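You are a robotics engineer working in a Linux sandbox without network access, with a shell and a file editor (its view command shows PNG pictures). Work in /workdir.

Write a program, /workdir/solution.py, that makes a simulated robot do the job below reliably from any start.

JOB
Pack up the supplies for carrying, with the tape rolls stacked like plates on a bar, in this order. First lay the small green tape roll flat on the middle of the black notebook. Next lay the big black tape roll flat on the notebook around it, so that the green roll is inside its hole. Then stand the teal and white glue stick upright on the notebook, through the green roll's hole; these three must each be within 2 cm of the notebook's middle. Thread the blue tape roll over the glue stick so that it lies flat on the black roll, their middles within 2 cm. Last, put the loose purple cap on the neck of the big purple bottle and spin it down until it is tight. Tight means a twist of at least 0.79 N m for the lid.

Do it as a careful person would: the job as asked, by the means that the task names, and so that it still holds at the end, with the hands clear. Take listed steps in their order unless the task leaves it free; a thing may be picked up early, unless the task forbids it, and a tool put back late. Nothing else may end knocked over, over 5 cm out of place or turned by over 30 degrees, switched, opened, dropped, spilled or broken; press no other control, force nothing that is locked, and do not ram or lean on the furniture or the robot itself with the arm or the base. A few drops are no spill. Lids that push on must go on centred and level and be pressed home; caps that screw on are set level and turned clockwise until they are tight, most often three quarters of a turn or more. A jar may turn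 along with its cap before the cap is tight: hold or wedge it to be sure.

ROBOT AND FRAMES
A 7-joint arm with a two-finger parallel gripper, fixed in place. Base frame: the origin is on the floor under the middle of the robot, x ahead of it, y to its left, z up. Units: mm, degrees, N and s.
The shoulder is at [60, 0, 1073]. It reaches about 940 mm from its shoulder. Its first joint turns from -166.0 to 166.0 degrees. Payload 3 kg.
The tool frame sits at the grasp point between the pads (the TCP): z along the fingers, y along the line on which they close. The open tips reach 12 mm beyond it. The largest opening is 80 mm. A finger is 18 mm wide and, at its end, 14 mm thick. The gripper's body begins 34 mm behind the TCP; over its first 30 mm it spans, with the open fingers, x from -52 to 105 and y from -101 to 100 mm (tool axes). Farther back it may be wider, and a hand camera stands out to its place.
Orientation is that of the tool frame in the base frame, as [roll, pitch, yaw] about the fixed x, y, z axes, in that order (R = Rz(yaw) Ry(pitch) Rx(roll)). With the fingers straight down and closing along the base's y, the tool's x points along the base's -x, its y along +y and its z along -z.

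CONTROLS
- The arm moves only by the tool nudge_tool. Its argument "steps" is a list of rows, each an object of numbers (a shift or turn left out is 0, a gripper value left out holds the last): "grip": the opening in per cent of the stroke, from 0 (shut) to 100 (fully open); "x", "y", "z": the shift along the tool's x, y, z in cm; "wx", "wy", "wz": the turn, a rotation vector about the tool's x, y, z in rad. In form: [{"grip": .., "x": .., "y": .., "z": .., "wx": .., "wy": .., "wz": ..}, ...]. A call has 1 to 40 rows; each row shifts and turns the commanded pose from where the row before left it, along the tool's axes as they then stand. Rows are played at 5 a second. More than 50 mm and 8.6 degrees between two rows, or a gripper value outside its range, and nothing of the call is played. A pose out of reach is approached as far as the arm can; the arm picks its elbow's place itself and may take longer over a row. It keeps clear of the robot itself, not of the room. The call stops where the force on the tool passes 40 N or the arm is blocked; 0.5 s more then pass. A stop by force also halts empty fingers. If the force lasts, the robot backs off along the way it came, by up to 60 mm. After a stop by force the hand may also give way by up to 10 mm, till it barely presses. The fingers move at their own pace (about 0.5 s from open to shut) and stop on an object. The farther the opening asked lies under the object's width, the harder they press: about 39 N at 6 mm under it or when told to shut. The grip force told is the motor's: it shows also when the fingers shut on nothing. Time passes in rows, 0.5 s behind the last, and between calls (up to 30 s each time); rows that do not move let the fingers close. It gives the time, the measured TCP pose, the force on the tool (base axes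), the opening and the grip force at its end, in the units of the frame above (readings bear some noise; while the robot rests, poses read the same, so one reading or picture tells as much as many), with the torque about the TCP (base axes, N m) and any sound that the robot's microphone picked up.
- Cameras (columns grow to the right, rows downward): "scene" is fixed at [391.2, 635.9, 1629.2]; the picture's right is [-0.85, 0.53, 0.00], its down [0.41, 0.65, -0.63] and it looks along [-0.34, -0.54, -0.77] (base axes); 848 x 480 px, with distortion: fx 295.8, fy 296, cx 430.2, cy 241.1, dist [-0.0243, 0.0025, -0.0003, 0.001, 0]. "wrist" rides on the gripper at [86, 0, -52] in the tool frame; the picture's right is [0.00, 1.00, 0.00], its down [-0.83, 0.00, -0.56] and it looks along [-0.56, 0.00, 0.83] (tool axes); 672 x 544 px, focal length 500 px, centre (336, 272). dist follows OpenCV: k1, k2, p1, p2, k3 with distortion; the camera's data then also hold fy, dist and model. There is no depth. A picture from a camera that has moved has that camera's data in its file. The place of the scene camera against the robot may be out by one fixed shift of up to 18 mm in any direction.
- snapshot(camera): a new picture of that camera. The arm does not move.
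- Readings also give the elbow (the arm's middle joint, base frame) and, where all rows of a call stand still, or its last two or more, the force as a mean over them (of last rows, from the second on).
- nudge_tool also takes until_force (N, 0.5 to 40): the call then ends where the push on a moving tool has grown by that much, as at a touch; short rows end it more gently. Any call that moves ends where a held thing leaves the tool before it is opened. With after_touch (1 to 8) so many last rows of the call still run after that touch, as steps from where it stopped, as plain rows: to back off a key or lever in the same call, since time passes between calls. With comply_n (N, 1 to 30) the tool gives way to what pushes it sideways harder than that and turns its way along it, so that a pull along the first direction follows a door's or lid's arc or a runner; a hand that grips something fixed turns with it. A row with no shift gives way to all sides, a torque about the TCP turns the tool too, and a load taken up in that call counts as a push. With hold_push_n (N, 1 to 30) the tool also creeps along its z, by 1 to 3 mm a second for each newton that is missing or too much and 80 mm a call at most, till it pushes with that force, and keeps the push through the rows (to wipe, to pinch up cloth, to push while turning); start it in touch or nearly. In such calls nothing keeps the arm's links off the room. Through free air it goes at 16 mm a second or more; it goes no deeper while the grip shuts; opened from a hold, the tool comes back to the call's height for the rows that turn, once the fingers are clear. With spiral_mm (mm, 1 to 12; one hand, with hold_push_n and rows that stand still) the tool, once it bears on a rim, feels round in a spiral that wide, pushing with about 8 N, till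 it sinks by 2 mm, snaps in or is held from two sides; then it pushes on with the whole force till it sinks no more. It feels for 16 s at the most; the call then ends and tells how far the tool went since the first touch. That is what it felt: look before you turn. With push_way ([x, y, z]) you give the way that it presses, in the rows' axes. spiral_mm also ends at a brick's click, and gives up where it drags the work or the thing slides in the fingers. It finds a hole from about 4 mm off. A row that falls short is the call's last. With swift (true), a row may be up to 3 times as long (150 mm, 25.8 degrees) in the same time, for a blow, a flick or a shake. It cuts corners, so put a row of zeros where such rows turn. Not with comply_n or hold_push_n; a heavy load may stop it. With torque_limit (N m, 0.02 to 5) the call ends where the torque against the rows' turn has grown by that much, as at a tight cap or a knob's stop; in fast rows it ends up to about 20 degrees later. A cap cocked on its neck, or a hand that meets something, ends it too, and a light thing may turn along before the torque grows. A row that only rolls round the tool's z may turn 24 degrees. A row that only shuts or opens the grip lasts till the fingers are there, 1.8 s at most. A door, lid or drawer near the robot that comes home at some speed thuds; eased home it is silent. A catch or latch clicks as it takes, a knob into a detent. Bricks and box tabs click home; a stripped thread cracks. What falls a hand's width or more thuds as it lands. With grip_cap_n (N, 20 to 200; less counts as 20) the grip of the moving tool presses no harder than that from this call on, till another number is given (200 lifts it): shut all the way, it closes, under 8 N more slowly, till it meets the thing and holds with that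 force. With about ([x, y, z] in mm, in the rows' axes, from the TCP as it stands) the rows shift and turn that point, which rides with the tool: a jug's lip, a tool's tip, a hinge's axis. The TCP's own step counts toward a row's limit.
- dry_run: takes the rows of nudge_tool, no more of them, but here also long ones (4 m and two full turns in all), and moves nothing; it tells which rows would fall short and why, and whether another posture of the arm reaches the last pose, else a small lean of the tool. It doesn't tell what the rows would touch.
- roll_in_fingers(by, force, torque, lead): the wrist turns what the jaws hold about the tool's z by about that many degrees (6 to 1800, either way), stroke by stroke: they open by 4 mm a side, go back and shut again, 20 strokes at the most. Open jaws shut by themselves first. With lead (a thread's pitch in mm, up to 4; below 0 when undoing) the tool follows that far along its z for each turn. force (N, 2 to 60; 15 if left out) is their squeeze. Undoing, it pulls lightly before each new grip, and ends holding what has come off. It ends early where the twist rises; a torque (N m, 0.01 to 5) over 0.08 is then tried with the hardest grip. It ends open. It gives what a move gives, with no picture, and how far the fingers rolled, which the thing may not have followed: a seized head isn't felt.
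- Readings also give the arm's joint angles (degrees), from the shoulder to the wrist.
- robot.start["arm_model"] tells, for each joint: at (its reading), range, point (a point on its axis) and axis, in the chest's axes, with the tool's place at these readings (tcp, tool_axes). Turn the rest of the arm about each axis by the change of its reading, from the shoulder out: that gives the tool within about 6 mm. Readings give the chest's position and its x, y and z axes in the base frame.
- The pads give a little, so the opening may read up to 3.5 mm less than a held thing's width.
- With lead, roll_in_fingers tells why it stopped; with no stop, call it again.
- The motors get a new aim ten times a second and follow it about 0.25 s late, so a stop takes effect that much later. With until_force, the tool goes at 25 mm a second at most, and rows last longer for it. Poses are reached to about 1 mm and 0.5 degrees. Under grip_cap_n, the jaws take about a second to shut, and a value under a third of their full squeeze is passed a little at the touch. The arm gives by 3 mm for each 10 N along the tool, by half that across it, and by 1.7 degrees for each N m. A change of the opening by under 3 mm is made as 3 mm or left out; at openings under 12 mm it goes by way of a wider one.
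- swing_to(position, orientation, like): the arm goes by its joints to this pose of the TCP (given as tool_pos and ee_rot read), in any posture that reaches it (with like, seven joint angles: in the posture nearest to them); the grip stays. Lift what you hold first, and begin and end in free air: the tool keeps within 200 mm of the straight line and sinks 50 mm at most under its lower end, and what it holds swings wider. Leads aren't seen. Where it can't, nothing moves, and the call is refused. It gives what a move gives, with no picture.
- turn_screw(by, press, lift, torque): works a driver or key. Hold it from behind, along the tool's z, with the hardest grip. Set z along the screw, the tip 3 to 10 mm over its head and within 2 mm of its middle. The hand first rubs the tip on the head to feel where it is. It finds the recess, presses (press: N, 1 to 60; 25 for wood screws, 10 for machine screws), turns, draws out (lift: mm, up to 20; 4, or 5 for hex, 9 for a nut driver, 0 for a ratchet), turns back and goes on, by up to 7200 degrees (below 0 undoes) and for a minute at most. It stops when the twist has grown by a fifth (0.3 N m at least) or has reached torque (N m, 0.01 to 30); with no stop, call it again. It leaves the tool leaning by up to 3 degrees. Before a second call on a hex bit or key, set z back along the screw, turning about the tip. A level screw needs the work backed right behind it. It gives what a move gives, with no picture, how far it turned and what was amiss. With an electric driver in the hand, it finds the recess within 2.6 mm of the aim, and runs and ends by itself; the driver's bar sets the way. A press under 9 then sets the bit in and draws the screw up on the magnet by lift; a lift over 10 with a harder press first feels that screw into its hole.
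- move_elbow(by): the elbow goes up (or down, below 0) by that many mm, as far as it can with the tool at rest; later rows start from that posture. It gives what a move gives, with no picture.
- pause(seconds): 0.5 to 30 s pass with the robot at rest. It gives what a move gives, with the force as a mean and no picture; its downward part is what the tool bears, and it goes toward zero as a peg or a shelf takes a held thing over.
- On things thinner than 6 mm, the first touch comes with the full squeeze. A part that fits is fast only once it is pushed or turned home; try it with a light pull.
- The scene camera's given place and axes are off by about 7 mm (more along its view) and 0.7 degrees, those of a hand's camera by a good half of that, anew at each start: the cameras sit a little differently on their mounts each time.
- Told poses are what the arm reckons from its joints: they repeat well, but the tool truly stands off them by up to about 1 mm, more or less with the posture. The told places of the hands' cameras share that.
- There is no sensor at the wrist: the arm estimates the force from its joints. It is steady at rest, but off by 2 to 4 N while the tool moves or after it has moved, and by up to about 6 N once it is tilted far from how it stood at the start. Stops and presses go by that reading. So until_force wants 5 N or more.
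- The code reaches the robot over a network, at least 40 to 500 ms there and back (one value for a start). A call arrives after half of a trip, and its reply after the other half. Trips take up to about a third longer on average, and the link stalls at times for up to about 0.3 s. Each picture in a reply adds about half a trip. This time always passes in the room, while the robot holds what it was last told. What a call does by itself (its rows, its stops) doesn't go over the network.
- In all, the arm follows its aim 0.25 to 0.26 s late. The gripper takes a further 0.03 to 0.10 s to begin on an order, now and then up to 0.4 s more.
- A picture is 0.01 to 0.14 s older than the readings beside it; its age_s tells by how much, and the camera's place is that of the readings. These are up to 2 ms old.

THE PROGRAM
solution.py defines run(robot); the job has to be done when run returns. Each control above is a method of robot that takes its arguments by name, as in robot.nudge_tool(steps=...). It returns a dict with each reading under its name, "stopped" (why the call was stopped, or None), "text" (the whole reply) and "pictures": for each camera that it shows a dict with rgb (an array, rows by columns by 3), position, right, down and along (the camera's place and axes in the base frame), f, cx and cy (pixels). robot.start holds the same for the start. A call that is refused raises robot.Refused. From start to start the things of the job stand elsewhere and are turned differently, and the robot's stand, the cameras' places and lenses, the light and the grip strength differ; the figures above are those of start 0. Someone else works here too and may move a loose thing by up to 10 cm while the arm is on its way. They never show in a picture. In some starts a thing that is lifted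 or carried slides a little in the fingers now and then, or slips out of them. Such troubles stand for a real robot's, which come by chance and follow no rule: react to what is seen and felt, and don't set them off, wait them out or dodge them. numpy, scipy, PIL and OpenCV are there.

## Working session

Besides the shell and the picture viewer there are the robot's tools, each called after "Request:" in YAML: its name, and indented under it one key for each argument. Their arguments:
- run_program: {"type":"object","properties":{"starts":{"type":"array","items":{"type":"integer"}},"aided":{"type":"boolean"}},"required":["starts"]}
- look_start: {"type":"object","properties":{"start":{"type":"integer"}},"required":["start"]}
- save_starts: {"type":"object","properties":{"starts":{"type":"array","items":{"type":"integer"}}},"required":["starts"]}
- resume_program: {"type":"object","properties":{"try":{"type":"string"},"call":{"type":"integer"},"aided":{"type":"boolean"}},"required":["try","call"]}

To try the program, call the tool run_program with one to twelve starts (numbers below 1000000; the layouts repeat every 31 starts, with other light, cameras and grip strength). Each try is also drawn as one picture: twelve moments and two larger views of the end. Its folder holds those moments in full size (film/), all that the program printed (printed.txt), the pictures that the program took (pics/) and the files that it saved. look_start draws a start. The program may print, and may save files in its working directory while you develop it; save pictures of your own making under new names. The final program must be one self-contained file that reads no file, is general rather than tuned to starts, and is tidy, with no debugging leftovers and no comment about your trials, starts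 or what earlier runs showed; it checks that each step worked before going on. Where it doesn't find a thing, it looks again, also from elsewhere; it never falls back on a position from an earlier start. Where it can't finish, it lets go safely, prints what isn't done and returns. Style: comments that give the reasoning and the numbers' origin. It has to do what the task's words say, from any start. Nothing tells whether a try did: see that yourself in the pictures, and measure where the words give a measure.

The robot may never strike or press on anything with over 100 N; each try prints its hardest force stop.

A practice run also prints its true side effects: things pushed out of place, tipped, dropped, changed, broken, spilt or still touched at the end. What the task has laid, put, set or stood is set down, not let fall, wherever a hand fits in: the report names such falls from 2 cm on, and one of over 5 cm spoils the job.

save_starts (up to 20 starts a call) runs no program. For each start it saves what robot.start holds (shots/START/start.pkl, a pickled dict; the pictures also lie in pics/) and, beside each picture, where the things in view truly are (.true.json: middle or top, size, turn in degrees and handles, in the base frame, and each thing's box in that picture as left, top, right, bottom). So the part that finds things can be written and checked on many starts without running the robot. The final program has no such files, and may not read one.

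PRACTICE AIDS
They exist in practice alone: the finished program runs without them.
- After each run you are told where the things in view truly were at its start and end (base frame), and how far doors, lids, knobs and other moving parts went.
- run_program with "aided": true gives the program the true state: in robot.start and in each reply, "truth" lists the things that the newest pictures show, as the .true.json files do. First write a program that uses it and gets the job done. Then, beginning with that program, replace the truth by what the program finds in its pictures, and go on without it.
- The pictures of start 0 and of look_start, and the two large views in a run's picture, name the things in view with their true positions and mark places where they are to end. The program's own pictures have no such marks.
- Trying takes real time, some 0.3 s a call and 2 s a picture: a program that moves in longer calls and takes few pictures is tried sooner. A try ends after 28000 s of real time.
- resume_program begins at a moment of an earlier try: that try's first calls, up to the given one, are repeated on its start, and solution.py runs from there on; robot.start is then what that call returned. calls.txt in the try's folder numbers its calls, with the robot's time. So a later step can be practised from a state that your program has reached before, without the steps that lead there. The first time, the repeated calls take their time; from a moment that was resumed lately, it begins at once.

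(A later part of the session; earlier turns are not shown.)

```bash
cd /workdir; cat > summ.py <<'E'
import pickle, json, numpy as np, sys
from PIL import Image
for s in range(31):
    d=pickle.load(open(f'shots/{s}/start.pkl','rb'))
    t=json.load(open(f'shots/{s}/pics/000_scene.true.json'))
    sc=d['pictures']['scene']
    print(s,d['tool_pos'],d['ee_rot'],d['chest position'],'cam',sc['position'],sc['along'],sc['f'],d['joint angles'])
    for th in t['things']:
        print('    ',th['name'],th['centre'],th['size'],th['yaw'],th['tilt'],th['foot_top_z'],th.get('handles',''),th.get('box'))
E
python3 summ.py
```

```text
0 [430.3, -81.6, 1334.7] [180.0, 0.0, 180.0] [-0.0, -0.1, 1073.3] cam [ 391.2  635.9 1629.2] [-0.3381 -0.5353 -0.774 ] 295.8 [-3.4, -27.5, -6.1, 107.0, -2.9, 100.5, -9.4]
     insulating tape [561.0, 507.0, 919.0] [62.0, 62.0, 19.0] 53.0 0 [910.0, 929.0]  [303, 445, 338, 485]
     notebook [494.0, 353.0, 916.0] [155.0, 210.0, 13.0] 45.0 0 [910.0, 923.0]  [268, 335, 380, 426]
     duct tape [720.0, 127.0, 934.0] [115.0, 115.0, 48.0] -78.0 0 [910.0, 958.0]  [174, 314, 237, 369]
     glue stick [837.0, 267.0, 958.0] [25.0, 24.0, 97.0] 46.0 0 [910.0, 1007.0]  [119, 413, 169, 435]
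     masking tape [889.0, 30.0, 922.0] [112.0, 112.0, 25.0] -123.0 0 [910.0, 935.0]  [102, 320, 161, 370]
     laundry detergent [342.0, 543.0, 1051.0] [165.0, 92.0, 283.0] -14.0 0 [910.0, 1193.0] [[407.0, 527.0, 1073.0]] [377, 363, 473, 448]
1 [358.8, 271.7, 1426.4] [-179.9, 0.2, -180.0] [-0.1, -0.1, 1072.8] cam [ 236.3 -479.8 1486.4] [ 0.6259  0.7707 -0.1197] 309.0 [28.7, -14.9, 10.1, 80.2, 2.7, 114.4, 39.5]
     insulating tape [168.0, 478.0, 919.0] [62.0, 62.0, 19.0] -134.0 0 [910.0, 929.0]  [155, 420, 187, 446]
     notebook [463.0, 357.0, 916.0] [155.0, 210.0, 13.0] 149.0 0 [910.0, 923.0]  [259, 387, 337, 445]
     duct tape [769.0, 321.0, 934.0] [115.0, 115.0, 48.0] 165.0 0 [910.0, 958.0]  [383, 360, 418, 392]
     glue stick [526.0, 195.0, 958.0] [25.0, 24.0, 97.0] -96.0 0 [910.0, 1007.0]  [342, 399, 354, 440]
     masking tape [817.0, 30.0, 922.0] [112.0, 112.0, 25.0] -175.0 0 [910.0, 935.0]  [455, 400, 497, 438]
     laundry detergent [349.0, 572.0, 1051.0] [165.0, 92.0, 283.0] -51.0 0 [910.0, 1193.0] [[390.0, 520.0, 1073.0]] [212, 313, 271, 404]
2 [120.3, 392.7, 1413.9] [-180.0, 0.0, -180.0] [-0.0, -0.1, 1073.0] cam [ 406.6 -629.  1635.4] [ 0.255   0.8035 -0.5379] 347.5 [73.9, -17.3, 5.3, 85.0, 1.7, 112.3, 79.6]
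     insulating tape [505.0, 420.0, 919.0] [62.0, 62.0, 19.0] -73.0 0 [910.0, 929.0]  [358, 246, 375, 261]
     notebook [652.0, 215.0, 916.0] [155.0, 210.0, 13.0] 137.0 0 [910.0, 923.0]  [385, 257, 455, 309]
     duct tape [824.0, 329.0, 934.0] [115.0, 115.0, 48.0] -169.0 0 [910.0, 958.0]  [442, 235, 475, 264]
     glue stick [438.0, 286.0, 958.0] [25.0, 24.0, 97.0] -156.0 0 [910.0, 1007.0]  [345, 256, 356, 284]
     masking tape [782.0, 37.0, 922.0] [112.0, 112.0, 25.0] -89.0 0 [910.0, 935.0]  [462, 292, 502, 326]
     laundry detergent [325.0, 483.0, 1051.0] [165.0, 92.0, 283.0] -110.0 0 [910.0, 1193.0] [[301.0, 420.0, 1073.0]] [289, 188, 330, 268]
3 [237.7, 416.9, 1358.8] [-180.0, 0.0, 180.0] [0.1, 0.0, 1073.2] cam [ 211.3 -479.9 1475.3] [-0.3339  0.7703 -0.5432] 315.8 [63.4, -13.0, 2.9, 90.1, 0.7, 102.9, 66.3]
     insulating tape [209.0, 462.0, 919.0] [62.0, 62.0, 19.0] 56.0 0 [910.0, 929.0]  [533, 232, 553, 247]
     notebook [400.0, 374.0, 916.0] [155.0, 210.0, 13.0] 23.0 0 [910.0, 923.0]  [568, 246, 656, 294]
     duct tape [700.0, 345.0, 934.0] [115.0, 115.0, 48.0] -47.0 0 [910.0, 958.0]  [709, 273, 777, 320]
     glue stick [725.0, 211.0, 958.0] [25.0, 24.0, 97.0] -64.0 0 [910.0, 1007.0]  [765, 310, 807, 349]
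     masking tape [609.0, 100.0, 922.0] [112.0, 112.0, 25.0] -122.0 0 [910.0, 935.0]  [692, 339, 769, 397]
     laundry detergent [293.0, 627.0, 1051.0] [165.0, 92.0, 283.0] -27.0 0 [910.0, 1193.0] [[353.0, 597.0, 1073.0]] [549, 152, 609, 232]
4 [319.7, 260.4, 1341.7] [-180.0, 0.0, 180.0] [-0.3, -0.1, 1073.0] cam [  69.1 -489.2 1635.3] [ 0.7319  0.4137 -0.5414] 331.6 [34.7, -29.0, 6.8, 107.0, 3.4, 101.9, 41.3]
     insulating tape [338.0, 213.0, 919.0] [62.0, 62.0, 19.0] 38.0 0 [910.0, 929.0]  [230, 335, 258, 358]
     notebook [545.0, 191.0, 916.0] [155.0, 210.0, 13.0] 45.0 0 [910.0, 923.0]  [269, 281, 344, 328]
     duct tape [678.0, 32.0, 934.0] [115.0, 115.0, 48.0] 40.0 0 [910.0, 958.0]  [355, 275, 393, 311]
     glue stick [409.0, 85.0, 958.0] [25.0, 24.0, 97.0] 34.0 0 [910.0, 1007.0]  [286, 322, 304, 353]
     masking tape [731.0, -157.0, 922.0] [112.0, 112.0, 25.0] 86.0 0 [910.0, 935.0]  [416, 290, 453, 322]
     laundry detergent [569.0, 527.0, 1051.0] [165.0, 92.0, 283.0] 123.0 0 [910.0, 1193.0] [[532.0, 583.0, 1073.0]] [206, 201, 271, 275]
     lid [212.0, 396.0, 930.0] [58.0, 58.0, 40.0] 45.0 0 [910.0, 950.0]  [142, 334, 173, 362]
5 [61.0, 381.5, 1382.7] [180.0, 0.0, -179.9] [-0.1, 0.0, 1072.9] cam [ 404. -625. 1643.] [ 0.1511  0.9562 -0.2505] 383.5 [84.8, -23.2, 3.4, 95.7, 1.4, 107.4, 88.3]
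     insulating tape [364.0, 483.0, 919.0] [62.0, 62.0, 19.0] -10.0 0 [910.0, 929.0]  [353, 370, 372, 386]
     notebook [544.0, 408.0, 916.0] [155.0, 210.0, 13.0] 121.0 0 [910.0, 923.0]  [379, 364, 461, 415]
     duct tape [774.0, 356.0, 934.0] [115.0, 115.0, 48.0] 119.0 0 [910.0, 958.0]  [479, 369, 517, 405]
     glue stick [577.0, 256.0, 958.0] [25.0, 24.0, 97.0] -21.0 0 [910.0, 1007.0]  [435, 389, 446, 425]
     masking tape [793.0, 156.0, 922.0] [112.0, 112.0, 25.0] 121.0 0 [910.0, 935.0]  [507, 417, 552, 457]
     laundry detergent [431.0, 615.0, 1051.0] [165.0, 92.0, 283.0] 45.0 0 [910.0, 1193.0] [[479.0, 662.0, 1073.0]] [359, 288, 402, 368]
6 [145.7, 462.8, 1358.3] [-180.0, 0.0, -180.0] [0.2, -0.1, 1073.1] cam [ 399.5 -627.2 1476.7] [-0.0207  0.8715 -0.4899] 344.4 [76.2, -9.9, 2.8, 86.9, 0.5, 103.0, 79.1]
     insulating tape [260.0, 397.0, 919.0] [62.0, 62.0, 19.0] -143.0 0 [910.0, 929.0]  [386, 232, 404, 245]
     notebook [509.0, 368.0, 916.0] [155.0, 210.0, 13.0] 45.0 0 [910.0, 923.0]  [433, 226, 509, 266]
     duct tape [808.0, 97.0, 934.0] [115.0, 115.0, 48.0] 58.0 0 [910.0, 958.0]  [568, 272, 620, 314]
     glue stick [473.0, 185.0, 958.0] [25.0, 24.0, 97.0] 127.0 0 [910.0, 1007.0]  [457, 247, 468, 280]
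     masking tape [605.0, 133.0, 922.0] [112.0, 112.0, 25.0] -135.0 0 [910.0, 935.0]  [491, 270, 534, 303]
     laundry detergent [363.0, 499.0, 1051.0] [165.0, 92.0, 283.0] -150.0 0 [910.0, 1193.0] [[305.0, 466.0, 1073.0]] [404, 158, 451, 235]
     lid [177.0, 573.0, 930.0] [58.0, 58.0, 40.0] 45.0 0 [910.0, 950.0]  [371, 206, 387, 221]
7 [98.7, 398.4, 1398.0] [180.0, 0.0, -180.0] [0.1, -0.0, 1072.8] cam [ 401.8 -478.4 1634.8] [ 0.0703  0.8246 -0.5613] 383.0 [69.0, -18.9, 11.0, 88.9, 3.8, 109.7, 80.7]
     insulating tape [214.0, 470.0, 919.0] [62.0, 62.0, 19.0] 92.0 0 [910.0, 929.0]  [333, 259, 354, 276]
     notebook [483.0, 303.0, 916.0] [155.0, 210.0, 13.0] 61.0 0 [910.0, 923.0]  [390, 274, 480, 330]
     duct tape [833.0, 61.0, 934.0] [115.0, 115.0, 48.0] -147.0 0 [910.0, 958.0]  [568, 332, 626, 386]
     glue stick [535.0, 140.0, 958.0] [25.0, 24.0, 97.0] -129.0 0 [910.0, 1007.0]  [457, 315, 470, 350]
     masking tape [711.0, 166.0, 922.0] [112.0, 112.0, 25.0] 77.0 0 [910.0, 935.0]  [507, 312, 555, 352]
     laundry detergent [361.0, 544.0, 1051.0] [165.0, 92.0, 283.0] 45.0 0 [910.0, 1193.0] [[408.0, 592.0, 1073.0]] [364, 180, 413, 267]
8 [392.6, 252.5, 1419.0] [180.0, 0.0, 180.0] [-0.1, 0.1, 1072.9] cam [ 211.9 -481.5 1632.8] [-0.3086  0.7071 -0.6362] 327.8 [26.4, -13.3, 8.3, 80.1, 2.1, 113.1, 35.3]
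     insulating tape [218.0, 359.0, 919.0] [62.0, 62.0, 19.0] 140.0 0 [910.0, 929.0]  [527, 258, 549, 276]
     notebook [427.0, 294.0, 916.0] [155.0, 210.0, 13.0] -31.0 0 [910.0, 923.0]  [564, 272, 653, 341]
     duct tape [776.0, 321.0, 934.0] [115.0, 115.0, 48.0] -102.0 0 [910.0, 958.0]  [722, 308, 789, 358]
     glue stick [537.0, 118.0, 958.0] [25.0, 24.0, 97.0] -64.0 0 [910.0, 1007.0]  [648, 342, 679, 375]
     masking tape [661.0, -29.0, 922.0] [112.0, 112.0, 25.0] 136.0 0 [910.0, 935.0]  [695, 420, 773, 491]
     laundry detergent [187.0, 677.0, 1051.0] [165.0, 92.0, 283.0] -51.0 0 [910.0, 1193.0] [[229.0, 624.0, 1073.0]] [527, 151, 569, 226]
9 [366.4, 122.1, 1396.9] [180.0, -0.1, -180.0] [-0.0, 0.0, 1073.0] cam [ 405.6 -479.2 1634.6] [ 0.2153  0.7932 -0.5696] 355.4 [6.1, -30.5, 9.0, 98.6, 4.9, 111.6, 15.7]
     insulating tape [101.0, 459.0, 919.0] [62.0, 62.0, 19.0] -78.0 0 [910.0, 929.0]  [244, 266, 267, 284]
     notebook [313.0, 421.0, 916.0] [155.0, 210.0, 13.0] -151.0 0 [910.0, 923.0]  [288, 247, 365, 302]
     duct tape [684.0, 389.0, 934.0] [115.0, 115.0, 48.0] 46.0 0 [910.0, 958.0]  [425, 239, 461, 272]
     glue stick [213.0, 312.0, 958.0] [25.0, 24.0, 97.0] 14.0 0 [910.0, 1007.0]  [279, 275, 297, 307]
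     masking tape [549.0, 1.0, 922.0] [112.0, 112.0, 25.0] -178.0 0 [910.0, 935.0]  [411, 343, 460, 390]
     laundry detergent [184.0, 580.0, 1051.0] [165.0, 92.0, 283.0] 45.0 0 [910.0, 1193.0] [[231.0, 627.0, 1073.0]] [246, 179, 308, 264]
10 [518.1, 201.7, 1356.6] [180.0, 0.0, -180.0] [-0.2, -0.2, 1073.0] cam [  60.7 -626.3 1487.4] [ 0.4102  0.9083 -0.0823] 372.3 [19.9, -4.4, 3.6, 81.0, 0.3, 103.4, 23.6]
     insulating tape [352.0, 406.0, 919.0] [62.0, 62.0, 19.0] 76.0 0 [910.0, 929.0]  [372, 386, 393, 403]
     notebook [580.0, 368.0, 916.0] [155.0, 210.0, 13.0] 45.0 0 [910.0, 923.0]  [416, 369, 492, 404]
     duct tape [823.0, 295.0, 934.0] [115.0, 115.0, 48.0] -84.0 0 [910.0, 958.0]  [514, 359, 550, 390]
     glue stick [619.0, 104.0, 958.0] [25.0, 24.0, 97.0] -31.0 0 [910.0, 1007.0]  [511, 391, 521, 432]
     masking tape [718.0, 47.0, 922.0] [112.0, 112.0, 25.0] -59.0 0 [910.0, 935.0]  [539, 410, 586, 446]
     laundry detergent [428.0, 515.0, 1051.0] [165.0, 92.0, 283.0] 156.0 0 [910.0, 1193.0] [[367.0, 542.0, 1073.0]] [369, 302, 419, 382]
11 [371.5, 347.7, 1324.6] [180.0, 0.0, 180.0] [-0.0, -0.0, 1073.0] cam [ 400.5 -627.9 1635.3] [ 0.0169  0.8415 -0.5399] 401.9 [47.5, -13.1, 0.6, 95.5, 0.1, 97.5, 48.1]
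     insulating tape [379.0, 288.0, 919.0] [62.0, 62.0, 19.0] -106.0 0 [910.0, 929.0]  [405, 274, 426, 293]
     notebook [494.0, 391.0, 916.0] [155.0, 210.0, 13.0] -140.0 0 [910.0, 923.0]  [412, 241, 493, 291]
     duct tape [643.0, 202.0, 934.0] [115.0, 115.0, 48.0] -141.0 0 [910.0, 958.0]  [490, 278, 535, 320]
     glue stick [571.0, 87.0, 958.0] [25.0, 24.0, 97.0] -117.0 0 [910.0, 1007.0]  [486, 303, 500, 339]
     masking tape [798.0, 6.0, 922.0] [112.0, 112.0, 25.0] -32.0 0 [910.0, 935.0]  [568, 334, 621, 379]
     laundry detergent [313.0, 605.0, 1051.0] [165.0, 92.0, 283.0] -26.0 0 [910.0, 1193.0] [[373.0, 576.0, 1073.0]] [371, 161, 420, 239]
12 [463.0, 33.4, 1346.9] [-180.0, 0.1, -180.0] [-0.1, 0.2, 1073.1] cam [ 234.7 -480.  1641.5] [ 0.5647  0.7659 -0.3074] 401.9 [0.4, -22.4, 3.1, 100.9, 1.2, 101.4, 3.5]
     insulating tape [368.0, 370.0, 919.0] [62.0, 62.0, 19.0] 35.0 0 [910.0, 929.0]  [254, 423, 283, 450]
     notebook [529.0, 451.0, 916.0] [155.0, 210.0, 13.0] -136.0 0 [910.0, 923.0]  [271, 371, 366, 419]
     duct tape [795.0, 295.0, 934.0] [115.0, 115.0, 48.0] -35.0 0 [910.0, 958.0]  [412, 361, 453, 402]
     glue stick [753.0, 176.0, 958.0] [25.0, 24.0, 97.0] -144.0 0 [910.0, 1007.0]  [442, 384, 452, 422]
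     masking tape [852.0, 83.0, 922.0] [112.0, 112.0, 25.0] 86.0 0 [910.0, 935.0]  [480, 400, 525, 441]
     laundry detergent [339.0, 555.0, 1051.0] [165.0, 92.0, 283.0] 35.0 0 [910.0, 1193.0] [[394.0, 593.0, 1073.0]] [195, 313, 267, 422]
13 [363.9, 275.4, 1355.6] [-180.0, 0.0, 180.0] [0.3, 0.0, 1073.0] cam [  60.   638.  1628.5] [ 0.3837 -0.4566 -0.8027] 347.0 [35.1, -20.8, 5.2, 98.0, 1.9, 102.7, 40.3]
     insulating tape [228.0, 512.0, 919.0] [62.0, 62.0, 19.0] 19.0 0 [910.0, 929.0]  [383, 359, 416, 393]
     notebook [465.0, 397.0, 916.0] [155.0, 210.0, 13.0] 76.0 0 [910.0, 923.0]  [311, 231, 408, 325]
     duct tape [735.0, 254.0, 934.0] [115.0, 115.0, 48.0] -137.0 0 [910.0, 958.0]  [307, 165, 352, 206]
     glue stick [571.0, 223.0, 958.0] [25.0, 24.0, 97.0] 41.0 0 [910.0, 1007.0]  [370, 184, 383, 216]
     masking tape [792.0, 25.0, 922.0] [112.0, 112.0, 25.0] -20.0 0 [910.0, 935.0]  [355, 128, 391, 156]
     laundry detergent [320.0, 687.0, 1051.0] [165.0, 92.0, 283.0] 126.0 0 [910.0, 1193.0] [[281.0, 741.0, 1073.0]] [224, 339, 330, 469]
14 [95.7, 475.6, 1375.5] [180.0, 0.0, 180.0] [0.1, -0.2, 1073.1] cam [ 401.2 -629.7 1633. ] [ 0.046   0.7751 -0.6301] 357.3 [69.6, -7.4, 14.2, 81.0, 1.9, 106.1, 84.2]
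     insulating tape [344.0, 305.0, 919.0] [62.0, 62.0, 19.0] 78.0 0 [910.0, 929.0]  [389, 229, 408, 245]
     notebook [474.0, 403.0, 916.0] [155.0, 210.0, 13.0] 45.0 0 [910.0, 923.0]  [401, 199, 472, 242]
     duct tape [676.0, 276.0, 934.0] [115.0, 115.0, 48.0] -54.0 0 [910.0, 958.0]  [482, 219, 520, 252]
     glue stick [607.0, 160.0, 958.0] [25.0, 24.0, 97.0] 14.0 0 [910.0, 1007.0]  [481, 238, 493, 268]
     masking tape [653.0, 24.0, 922.0] [112.0, 112.0, 25.0] -65.0 0 [910.0, 935.0]  [491, 277, 533, 314]
     laundry detergent [325.0, 580.0, 1051.0] [165.0, 92.0, 283.0] 45.0 0 [910.0, 1193.0] [[373.0, 627.0, 1073.0]] [371, 130, 413, 205]
15 [509.8, 100.0, 1343.4] [180.0, 0.0, 180.0] [0.1, -0.1, 1073.1] cam [ 238.5 -489.9 1633.9] [ 0.7036  0.3892 -0.5946] 288.6 [10.1, -12.9, 2.0, 92.4, 0.5, 100.4, 12.1]
     insulating tape [278.0, 400.0, 919.0] [62.0, 62.0, 19.0] 127.0 0 [910.0, 929.0]  [151, 334, 180, 359]
     notebook [509.0, 368.0, 916.0] [155.0, 210.0, 13.0] 45.0 0 [910.0, 923.0]  [204, 276, 281, 324]
     duct tape [713.0, 283.0, 934.0] [115.0, 115.0, 48.0] -138.0 0 [910.0, 958.0]  [289, 252, 325, 283]
     glue stick [414.0, 313.0, 958.0] [25.0, 24.0, 97.0] 136.0 0 [910.0, 1007.0]  [211, 303, 234, 329]
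     masking tape [785.0, 44.0, 922.0] [112.0, 112.0, 25.0] -66.0 0 [910.0, 935.0]  [355, 266, 388, 293]
     laundry detergent [326.0, 602.0, 1051.0] [165.0, 92.0, 283.0] -48.0 0 [910.0, 1193.0] [[371.0, 552.0, 1073.0]] [79, 245, 181, 323]
16 [441.0, 184.8, 1339.1] [180.0, 0.0, -180.0] [-0.0, -0.0, 1072.9] cam [  60.8 -478.4 1639.2] [ 0.4119  0.8219 -0.3935] 321.9 [21.7, -19.7, 3.1, 99.7, 1.1, 100.0, 24.9]
     insulating tape [261.0, 480.0, 919.0] [62.0, 62.0, 19.0] 164.0 0 [910.0, 929.0]  [357, 318, 375, 333]
     notebook [545.0, 403.0, 916.0] [155.0, 210.0, 13.0] 45.0 0 [910.0, 923.0]  [417, 300, 478, 335]
     duct tape [717.0, 302.0, 934.0] [115.0, 115.0, 48.0] 115.0 0 [910.0, 958.0]  [484, 300, 516, 330]
     glue stick [401.0, 343.0, 958.0] [25.0, 24.0, 97.0] 26.0 0 [910.0, 1007.0]  [413, 313, 421, 341]
     masking tape [697.0, 79.0, 922.0] [112.0, 112.0, 25.0] -117.0 0 [910.0, 935.0]  [519, 342, 559, 375]
     laundry detergent [359.0, 629.0, 1051.0] [165.0, 92.0, 283.0] -46.0 0 [910.0, 1193.0] [[406.0, 581.0, 1073.0]] [355, 241, 399, 307]
17 [393.7, -102.1, 1328.8] [-179.9, 0.1, 179.9] [-0.1, -0.2, 1073.1] cam [  72.4  490.8 1479.4] [ 0.8538 -0.3502 -0.3853] 333.5 [-6.4, -33.0, -6.7, 112.0, -3.7, 100.7, -12.6]
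     insulating tape [495.0, 139.0, 919.0] [62.0, 62.0, 19.0] -174.0 0 [910.0, 929.0]  [489, 378, 519, 407]
     notebook [618.0, -132.0, 916.0] [155.0, 210.0, 13.0] 178.0 0 [910.0, 923.0]  [515, 307, 614, 360]
     duct tape [650.0, -320.0, 934.0] [115.0, 115.0, 48.0] 0.0 0 [910.0, 958.0]  [582, 287, 628, 323]
     glue stick [465.0, -195.0, 958.0] [25.0, 24.0, 97.0] 87.0 0 [910.0, 1007.0]  [621, 327, 642, 366]
     masking tape [501.0, -573.0, 922.0] [112.0, 112.0, 25.0] 126.0 0 [910.0, 935.0]  [684, 301, 734, 331]
     laundry detergent [652.0, 207.0, 1051.0] [165.0, 92.0, 283.0] -107.0 0 [910.0, 1193.0] [[632.0, 143.0, 1073.0]] [410, 260, 481, 368]
18 [133.6, 377.7, 1382.9] [-179.9, 0.2, -179.9] [0.0, -0.0, 1073.0] cam [ 404.8 -625.9 1480.6] [ 0.1847  0.9219 -0.3405] 347.3 [73.9, -22.5, 3.6, 95.1, 1.2, 107.5, 77.4]
     insulating tape [267.0, 457.0, 919.0] [62.0, 62.0, 19.0] -30.0 0 [910.0, 929.0]  [312, 291, 332, 306]
     notebook [545.0, 403.0, 916.0] [155.0, 210.0, 13.0] 45.0 0 [910.0, 923.0]  [370, 281, 446, 319]
     duct tape [733.0, 297.0, 934.0] [115.0, 115.0, 48.0] 77.0 0 [910.0, 958.0]  [453, 288, 491, 320]
     glue stick [627.0, 121.0, 958.0] [25.0, 24.0, 97.0] -34.0 0 [910.0, 1007.0]  [450, 314, 460, 351]
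     masking tape [792.0, -26.0, 922.0] [112.0, 112.0, 25.0] -65.0 0 [910.0, 935.0]  [514, 353, 565, 395]
     laundry detergent [345.0, 629.0, 1051.0] [165.0, 92.0, 283.0] 146.0 0 [910.0, 1193.0] [[289.0, 666.0, 1073.0]] [323, 211, 367, 283]
19 [254.7, 413.0, 1387.2] [-180.0, 0.0, 180.0] [-0.1, -0.0, 1073.0] cam [ 221.  -476.1 1479. ] [ 0.0407  0.9156 -0.4   ] 347.8 [63.3, -9.7, 1.2, 81.9, 0.2, 107.8, 64.6]
     insulating tape [274.0, 514.0, 919.0] [62.0, 62.0, 19.0] -124.0 0 [910.0, 929.0]  [426, 274, 446, 288]
     notebook [571.0, 346.0, 916.0] [155.0, 210.0, 13.0] 30.0 0 [910.0, 923.0]  [506, 284, 595, 339]
     duct tape [855.0, 363.0, 934.0] [115.0, 115.0, 48.0] -149.0 0 [910.0, 958.0]  [616, 279, 665, 316]
     glue stick [430.0, 290.0, 958.0] [25.0, 24.0, 97.0] -68.0 0 [910.0, 1007.0]  [495, 291, 507, 327]
     masking tape [750.0, 63.0, 922.0] [112.0, 112.0, 25.0] -36.0 0 [910.0, 935.0]  [643, 356, 709, 407]
     laundry detergent [238.0, 745.0, 1051.0] [165.0, 92.0, 283.0] -34.0 0 [910.0, 1193.0] [[293.0, 708.0, 1073.0]] [400, 186, 444, 260]
20 [437.2, 156.0, 1361.8] [180.0, 0.0, -180.0] [0.0, -0.1, 1072.9] cam [ 218.9  634.5 1628.4] [-0.0401 -0.5928 -0.8044] 303.1 [16.1, -20.6, 4.6, 96.9, 1.7, 103.6, 20.8]
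     insulating tape [316.0, 457.0, 919.0] [62.0, 62.0, 19.0] 177.0 0 [910.0, 929.0]  [366, 352, 395, 383]
     notebook [586.0, 348.0, 916.0] [155.0, 210.0, 13.0] 147.0 0 [910.0, 923.0]  [218, 283, 325, 375]
     duct tape [660.0, 169.0, 934.0] [115.0, 115.0, 48.0] -52.0 0 [910.0, 958.0]  [231, 244, 282, 289]
     glue stick [511.0, 213.0, 958.0] [25.0, 24.0, 97.0] -61.0 0 [910.0, 1007.0]  [295, 258, 317, 284]
     masking tape [837.0, -58.0, 922.0] [112.0, 112.0, 25.0] 90.0 0 [910.0, 935.0]  [201, 196, 243, 227]
     laundry detergent [456.0, 542.0, 1051.0] [165.0, 92.0, 283.0] 117.0 0 [910.0, 1193.0] [[425.0, 602.0, 1073.0]] [242, 350, 343, 460]
21 [136.5, 372.2, 1423.4] [180.0, 0.0, 180.0] [-0.2, 0.1, 1072.9] cam [ 235.9 -630.2 1483. ] [ 0.6065  0.7563 -0.2452] 387.3 [71.4, -19.1, 4.8, 85.0, 1.7, 114.1, 76.7]
     insulating tape [286.0, 393.0, 919.0] [62.0, 62.0, 19.0] -83.0 0 [910.0, 929.0]  [175, 368, 205, 389]
     notebook [497.0, 285.0, 916.0] [155.0, 210.0, 13.0] -134.0 0 [910.0, 923.0]  [234, 351, 337, 393]
     duct tape [791.0, 271.0, 934.0] [115.0, 115.0, 48.0] -165.0 0 [910.0, 958.0]  [368, 317, 407, 350]
     glue stick [700.0, 45.0, 958.0] [25.0, 24.0, 97.0] -177.0 0 [910.0, 1007.0]  [400, 349, 412, 390]
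     masking tape [859.0, 20.0, 922.0] [112.0, 112.0, 25.0] -27.0 0 [910.0, 935.0]  [440, 349, 482, 382]
     laundry detergent [395.0, 484.0, 1051.0] [165.0, 92.0, 283.0] -41.0 0 [910.0, 1193.0] [[445.0, 440.0, 1073.0]] [187, 266, 260, 361]
22 [130.5, 392.6, 1403.9] [-179.9, 0.0, -179.9] [-0.0, 0.0, 1072.9] cam [ 406.3 -477.2 1638.4] [ 0.2408  0.8724 -0.4253] 393.9 [74.1, -18.1, 4.1, 87.6, 1.3, 110.6, 78.4]
     insulating tape [460.0, 306.0, 919.0] [62.0, 62.0, 19.0] 37.0 0 [910.0, 929.0]  [360, 359, 385, 382]
     notebook [509.0, 438.0, 916.0] [155.0, 210.0, 13.0] 45.0 0 [910.0, 923.0]  [339, 311, 428, 365]
     duct tape [746.0, 358.0, 934.0] [115.0, 115.0, 48.0] 158.0 0 [910.0, 958.0]  [450, 314, 492, 354]
     glue stick [713.0, 212.0, 958.0] [25.0, 24.0, 97.0] -131.0 0 [910.0, 1007.0]  [473, 346, 485, 382]
     masking tape [827.0, 97.0, 922.0] [112.0, 112.0, 25.0] -37.0 0 [910.0, 935.0]  [518, 378, 569, 424]
     laundry detergent [284.0, 493.0, 1051.0] [165.0, 92.0, 283.0] -137.0 0 [910.0, 1193.0] [[235.0, 447.0, 1073.0]] [267, 258, 328, 358]
23 [371.1, 68.8, 1384.3] [-180.0, 0.1, -180.0] [0.0, 0.1, 1073.1] cam [  70.3 -484.4 1484.1] [ 0.7776  0.5938 -0.2066] 316.2 [1.2, -33.3, 6.3, 103.0, 3.6, 110.0, 7.7]
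     insulating tape [274.0, 436.0, 919.0] [62.0, 62.0, 19.0] 150.0 0 [910.0, 929.0]  [183, 382, 212, 404]
     notebook [543.0, 321.0, 916.0] [155.0, 210.0, 13.0] 40.0 0 [910.0, 923.0]  [266, 347, 351, 382]
     duct tape [721.0, 105.0, 934.0] [115.0, 115.0, 48.0] 66.0 0 [910.0, 958.0]  [383, 340, 421, 375]
     glue stick [585.0, 132.0, 958.0] [25.0, 24.0, 97.0] -171.0 0 [910.0, 1007.0]  [357, 349, 368, 384]
     masking tape [818.0, -50.0, 922.0] [112.0, 112.0, 25.0] -44.0 0 [910.0, 935.0]  [442, 349, 479, 378]
     laundry detergent [311.0, 636.0, 1051.0] [165.0, 92.0, 283.0] 137.0 0 [910.0, 1193.0] [[262.0, 682.0, 1073.0]] [149, 283, 219, 372]
24 [485.4, -204.0, 1347.6] [-180.0, 0.0, 180.0] [-0.1, 0.2, 1073.0] cam [  72.1  641.2 1638.4] [ 0.8418 -0.3339 -0.4242] 318.7 [-21.7, -10.6, -3.3, 89.3, -0.6, 101.2, -25.1]
     insulating tape [513.0, 42.0, 919.0] [62.0, 62.0, 19.0] -87.0 0 [910.0, 929.0]  [563, 368, 588, 391]
     notebook [670.0, -118.0, 916.0] [155.0, 210.0, 13.0] -2.0 0 [910.0, 923.0]  [540, 308, 618, 354]
     duct tape [705.0, -330.0, 934.0] [115.0, 115.0, 48.0] -87.0 0 [910.0, 958.0]  [596, 290, 635, 320]
     glue stick [523.0, -150.0, 958.0] [25.0, 24.0, 97.0] -79.0 0 [910.0, 1007.0]  [616, 332, 634, 361]
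     masking tape [558.0, -449.0, 922.0] [112.0, 112.0, 25.0] 177.0 0 [910.0, 935.0]  [655, 310, 697, 337]
     laundry detergent [690.0, 130.0, 1051.0] [165.0, 92.0, 283.0] 0.0 0 [910.0, 1193.0] [[757.0, 130.0, 1073.0]] [489, 274, 544, 366]
25 [214.1, 321.9, 1425.8] [180.0, 0.0, -180.0] [0.0, 0.0, 1073.1] cam [ 220.8 -625.5 1480.3] [ 0.0311  0.9354 -0.3521] 404.1 [54.0, -22.7, 6.6, 87.6, 2.8, 115.0, 61.3]
     insulating tape [457.0, 297.0, 919.0] [62.0, 62.0, 19.0] 167.0 0 [910.0, 929.0]  [496, 308, 520, 327]
     notebook [540.0, 448.0, 916.0] [155.0, 210.0, 13.0] 47.0 0 [910.0, 923.0]  [482, 273, 567, 314]
     duct tape [778.0, 356.0, 934.0] [115.0, 115.0, 48.0] 130.0 0 [910.0, 958.0]  [593, 283, 639, 318]
     glue stick [546.0, 229.0, 958.0] [25.0, 24.0, 97.0] -161.0 0 [910.0, 1007.0]  [543, 298, 556, 336]
     masking tape [669.0, 81.0, 922.0] [112.0, 112.0, 25.0] 25.0 0 [910.0, 935.0]  [596, 345, 653, 388]
     laundry detergent [315.0, 665.0, 1051.0] [165.0, 92.0, 283.0] 125.0 0 [910.0, 1193.0] [[276.0, 720.0, 1073.0]] [426, 194, 467, 274]
26 [373.6, 64.2, 1382.7] [-180.0, 0.0, -179.9] [-0.0, -0.1, 1073.0] cam [ 240.1 -484.5 1643. ] [ 0.7676  0.591  -0.2481] 302.1 [1.9, -33.1, 5.5, 103.2, 3.1, 109.7, 7.5]
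     insulating tape [400.0, 466.0, 919.0] [62.0, 62.0, 19.0] 50.0 0 [910.0, 929.0]  [203, 411, 229, 435]
     notebook [443.0, 320.0, 916.0] [155.0, 210.0, 13.0] -45.0 0 [910.0, 923.0]  [202, 406, 295, 484]
     duct tape [655.0, 260.0, 934.0] [115.0, 115.0, 48.0] 42.0 0 [910.0, 958.0]  [310, 381, 350, 422]
     glue stick [594.0, 136.0, 958.0] [25.0, 24.0, 97.0] -80.0 0 [910.0, 1007.0]  [331, 410, 344, 445]
     masking tape [778.0, 91.0, 922.0] [112.0, 112.0, 25.0] -33.0 0 [910.0, 935.0]  [378, 388, 414, 423]
     laundry detergent [269.0, 502.0, 1051.0] [165.0, 92.0, 283.0] -148.0 0 [910.0, 1193.0] [[212.0, 467.0, 1073.0]] [103, 364, 191, 480]
27 [473.2, 107.1, 1410.9] [180.0, 0.0, 180.0] [0.1, -0.3, 1073.0] cam [ 212.6 -630.  1634.2] [-0.2835  0.7629 -0.5811] 334.8 [10.8, -12.4, 3.0, 80.7, 0.7, 111.8, 14.0]
     insulating tape [382.0, 433.0, 919.0] [62.0, 62.0, 19.0] -30.0 0 [910.0, 929.0]  [568, 241, 587, 257]
     notebook [587.0, 366.0, 916.0] [155.0, 210.0, 13.0] -45.0 0 [910.0, 923.0]  [603, 253, 686, 300]
     duct tape [810.0, 241.0, 934.0] [115.0, 115.0, 48.0] -146.0 0 [910.0, 958.0]  [709, 294, 769, 338]
     glue stick [683.0, 223.0, 958.0] [25.0, 24.0, 97.0] -168.0 0 [910.0, 1007.0]  [680, 287, 706, 318]
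     masking tape [744.0, 78.0, 922.0] [112.0, 112.0, 25.0] 154.0 0 [910.0, 935.0]  [698, 337, 758, 383]
     laundry detergent [483.0, 571.0, 1051.0] [165.0, 92.0, 283.0] 142.0 0 [910.0, 1193.0] [[430.0, 612.0, 1073.0]] [585, 172, 647, 247]
28 [361.2, 257.6, 1380.3] [-180.0, 0.0, 179.9] [0.2, 0.1, 1073.1] cam [  62.5 -477.5 1484.7] [ 0.4766  0.8601 -0.1821] 348.5 [32.5, -21.0, 5.7, 94.1, 2.2, 106.8, 38.5]
     insulating tape [221.0, 446.0, 919.0] [62.0, 62.0, 19.0] 58.0 0 [910.0, 929.0]  [307, 373, 330, 392]
     notebook [455.0, 307.0, 916.0] [155.0, 210.0, 13.0] 122.0 0 [910.0, 923.0]  [369, 359, 453, 417]
     duct tape [752.0, 275.0, 934.0] [115.0, 115.0, 48.0] 120.0 0 [910.0, 958.0]  [485, 341, 523, 375]
     glue stick [593.0, 153.0, 958.0] [25.0, 24.0, 97.0] 172.0 0 [910.0, 1007.0]  [482, 366, 493, 404]
     masking tape [839.0, 66.0, 922.0] [112.0, 112.0, 25.0] -149.0 0 [910.0, 935.0]  [556, 371, 601, 404]
     laundry detergent [361.0, 544.0, 1051.0] [165.0, 92.0, 283.0] 45.0 0 [910.0, 1193.0] [[408.0, 592.0, 1073.0]] [331, 281, 375, 370]
29 [428.1, -11.7, 1352.9] [179.9, 0.0, 179.8] [-0.0, 0.0, 1073.0] cam [  66.6 -485.1 1475.7] [ 0.6315  0.5672 -0.5287] 361.1 [0.2, -27.8, -1.4, 104.5, -0.5, 103.3, -0.9]
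     insulating tape [338.0, 335.0, 919.0] [62.0, 62.0, 19.0] 61.0 0 [910.0, 929.0]  [254, 263, 281, 284]
     notebook [497.0, 296.0, 916.0] [155.0, 210.0, 13.0] 130.0 0 [910.0, 923.0]  [287, 233, 360, 279]
     duct tape [823.0, 325.0, 934.0] [115.0, 115.0, 48.0] -28.0 0 [910.0, 958.0]  [384, 193, 419, 221]
     glue stick [599.0, 129.0, 958.0] [25.0, 24.0, 97.0] 167.0 0 [910.0, 1007.0]  [388, 231, 399, 265]
     masking tape [759.0, -7.0, 922.0] [112.0, 112.0, 25.0] 177.0 0 [910.0, 935.0]  [449, 239, 490, 268]
     laundry detergent [417.0, 461.0, 1051.0] [165.0, 92.0, 283.0] -125.0 0 [910.0, 1193.0] [[379.0, 406.0, 1073.0]] [236, 161, 289, 261]
30 [450.8, -10.5, 1400.0] [-179.9, -0.2, -180.0] [0.1, -0.1, 1072.9] cam [  50.9 -479.6 1633.1] [ 0.0345  0.7798 -0.6251] 403.6 [-0.3, -19.7, -0.9, 89.7, -0.4, 110.2, -1.2]
     insulating tape [209.0, 532.0, 919.0] [62.0, 62.0, 19.0] 67.0 0 [910.0, 929.0]  [457, 208, 478, 225]
     notebook [453.0, 417.0, 916.0] [155.0, 210.0, 13.0] 80.0 0 [910.0, 923.0]  [518, 218, 600, 259]
     duct tape [740.0, 369.0, 934.0] [115.0, 115.0, 48.0] -31.0 0 [910.0, 958.0]  [639, 221, 689, 260]
     glue stick [525.0, 216.0, 958.0] [25.0, 24.0, 97.0] 21.0 0 [910.0, 1007.0]  [603, 257, 625, 292]
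     masking tape [774.0, 163.0, 922.0] [112.0, 112.0, 25.0] -161.0 0 [910.0, 935.0]  [690, 276, 746, 317]
     laundry detergent [361.0, 615.0, 1051.0] [165.0, 92.0, 283.0] 45.0 0 [910.0, 1193.0] [[408.0, 663.0, 1073.0]] [490, 125, 537, 215]
```

```bash
cd /workdir; mkdir -p v; cat > mont.py <<'E'
import pickle, numpy as np, sys, cv2
def mont(ims, cols, path):
    h=max(i.shape[0] for i in ims); w=max(i.shape[1] for i in ims)
    rows=(len(ims)+cols-1)//cols
    M=np.zeros((rows*h,cols*w,3),np.uint8)
    for k,i in enumerate(ims):
        M[(k//cols)*h:(k//cols)*h+i.shape[0],(k%cols)*w:(k%cols)*w+i.shape[1]]=i
    cv2.imwrite(path,M[...,::-1])
if __name__=='__main__':
    for g in range(0,31,6):
        ims=[]
        for s in range(g,min(g+6,31)):
            d=pickle.load(open(f'shots/{s}/start.pkl','rb'))
            im=d['pictures']['scene']['rgb'].copy()
            cv2.putText(im,str(s),(5,25),0,1,(255,0,0),2)
            ims.append(im)
        mont(ims,2,f'v/sc{g}.png')
E
python3 mont.py
```

```text
(no output)
```

View /workdir/v/sc0.png

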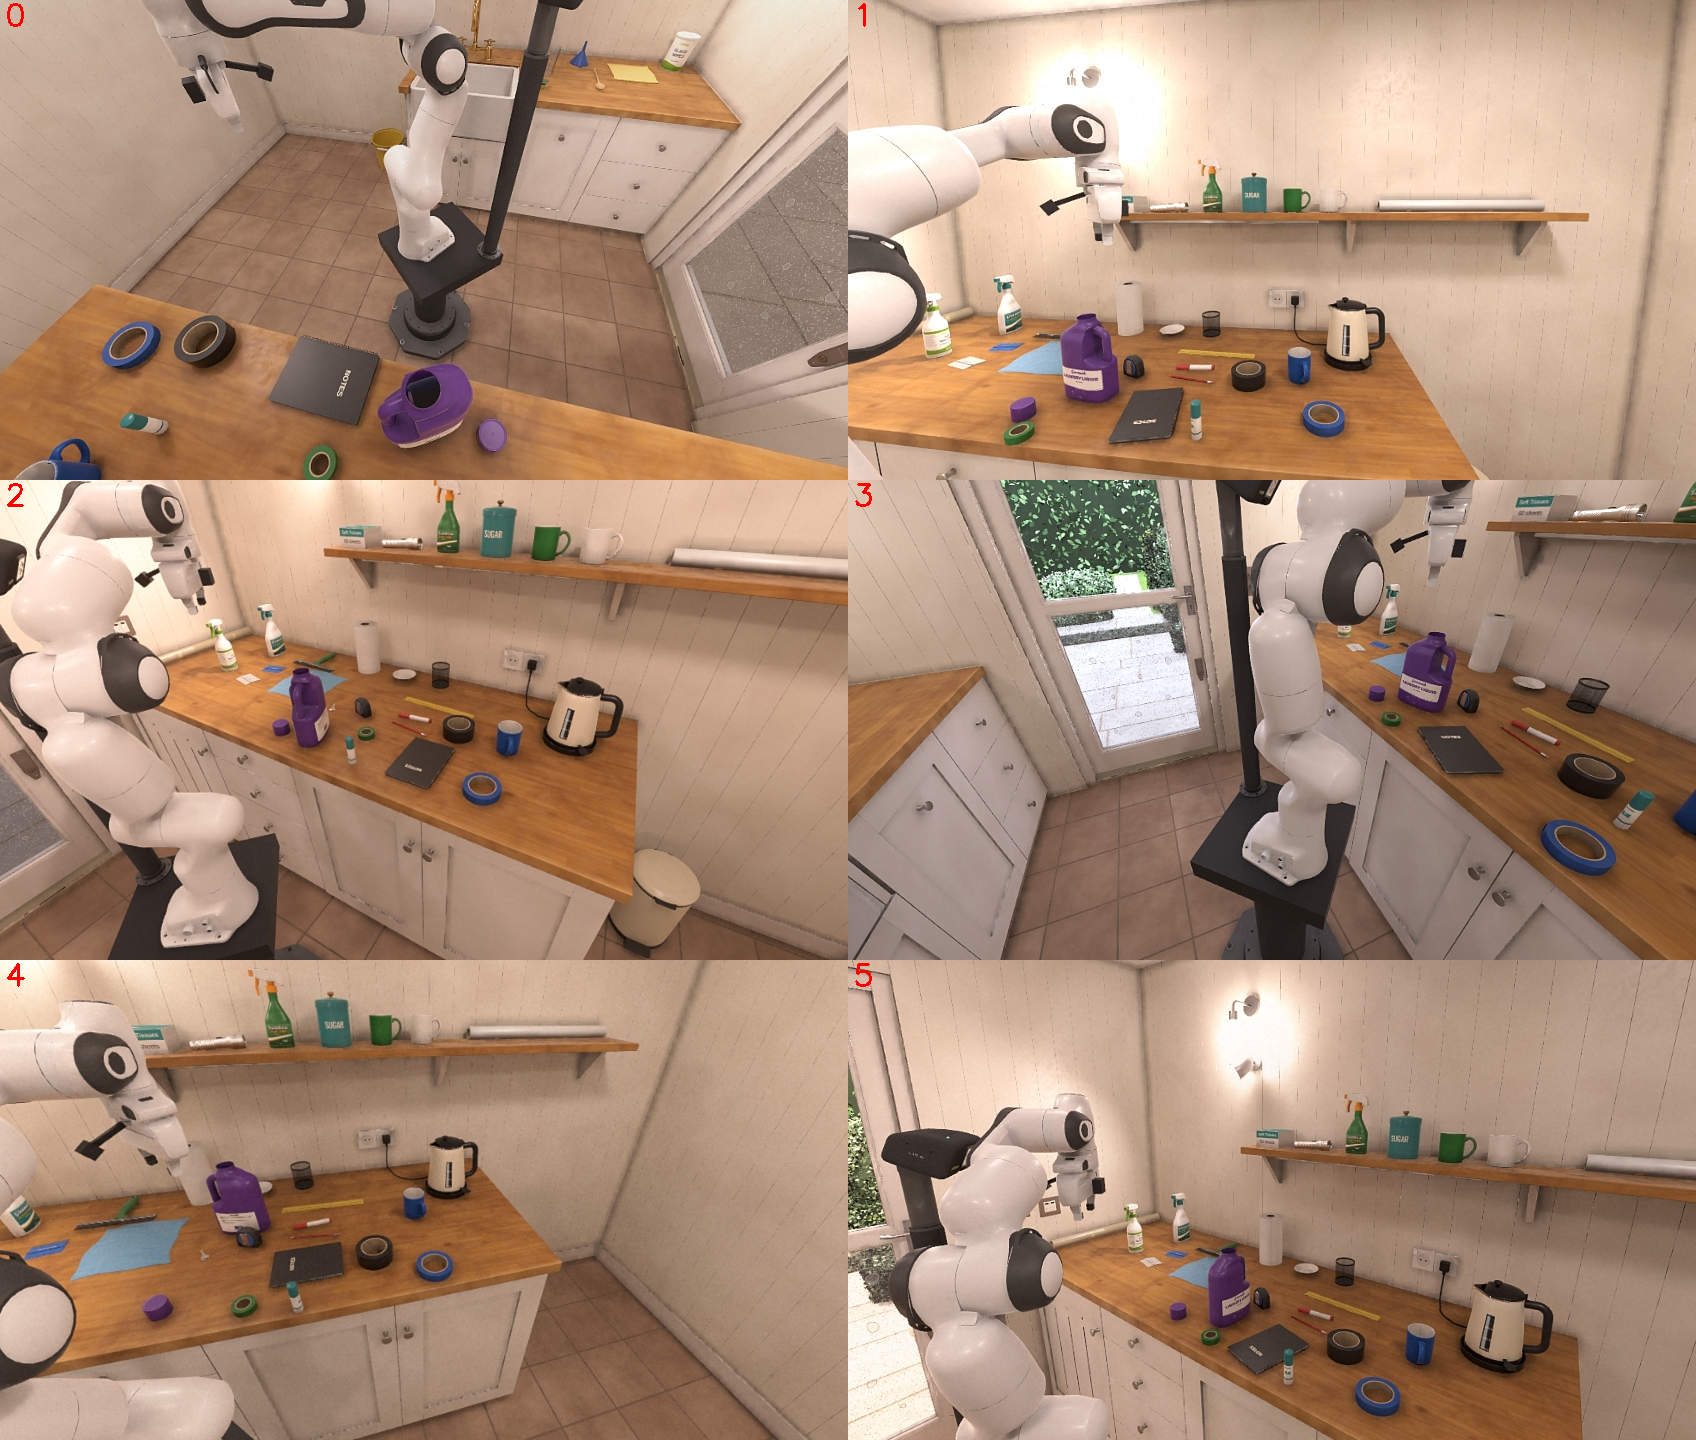

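View /workdir/v/sc12.png

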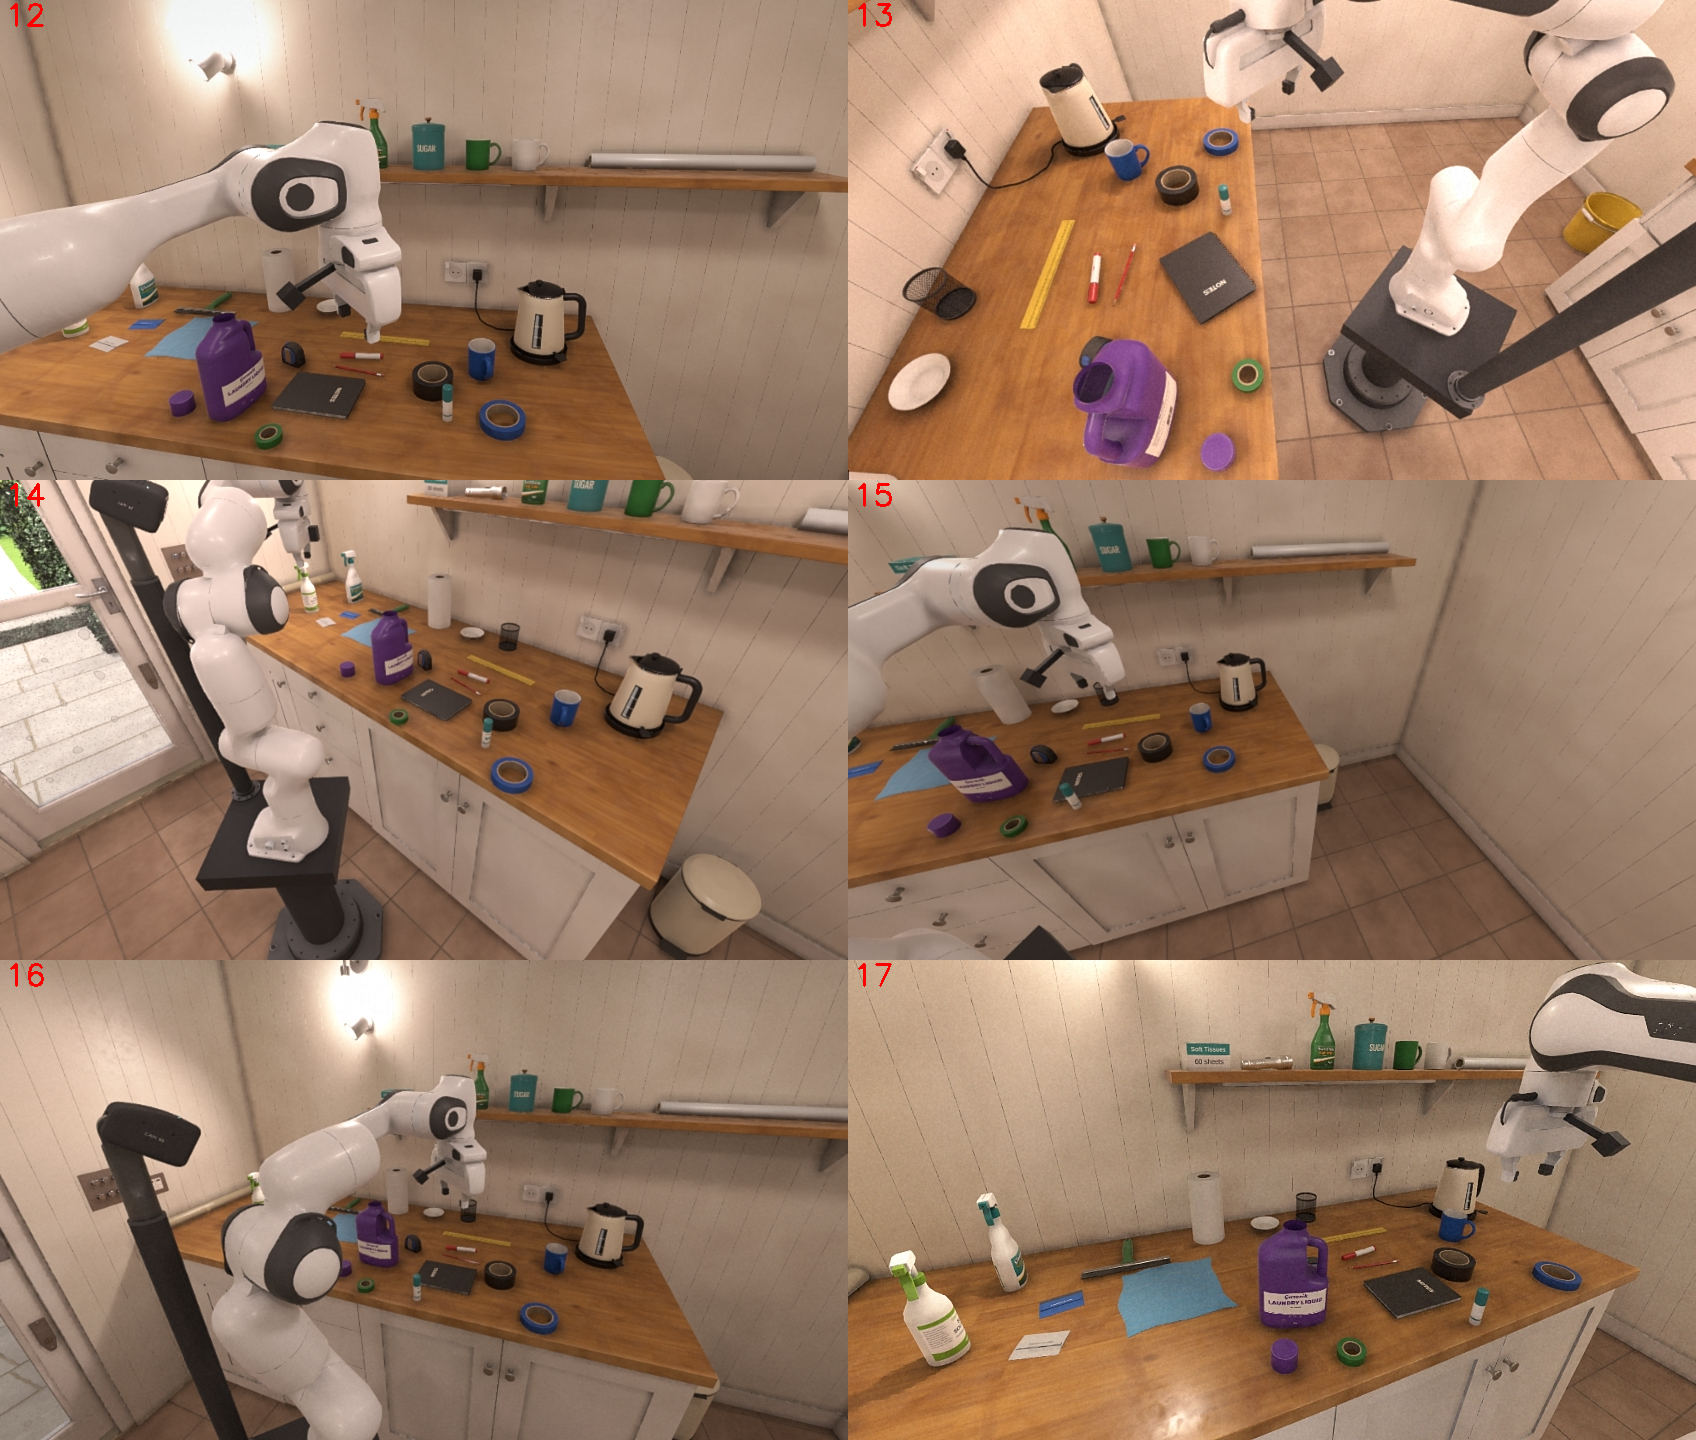

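Request:
look_start:
  start: 4

```text
time: 0.0
tool_pos: [319.7, 260.4, 1341.7]
ee_rot: [-180.0, 0.0, 180.0]
ft_force: [0.0, 0.0, 0.0]
ft_torque: [0.0, 0.0, 0.0]
width: 80.1
gripper_force: 0.1
joint angles: [34.7, -29.0, 6.8, 107.0, 3.4, 101.9, 41.3]
elbow: [-13.0, -38.0, 1389.1]
chest position: [-0.3, -0.1, 1073.0]
chest axes: [[1.0, -0.0002, 0.0], [0.0002, 1.0, 0.0], [0.0, 0.0, 1.0]]
pictures: runs/003_start4/pics/000_scene.png, runs/003_start4/pics/000_wrist.png
```

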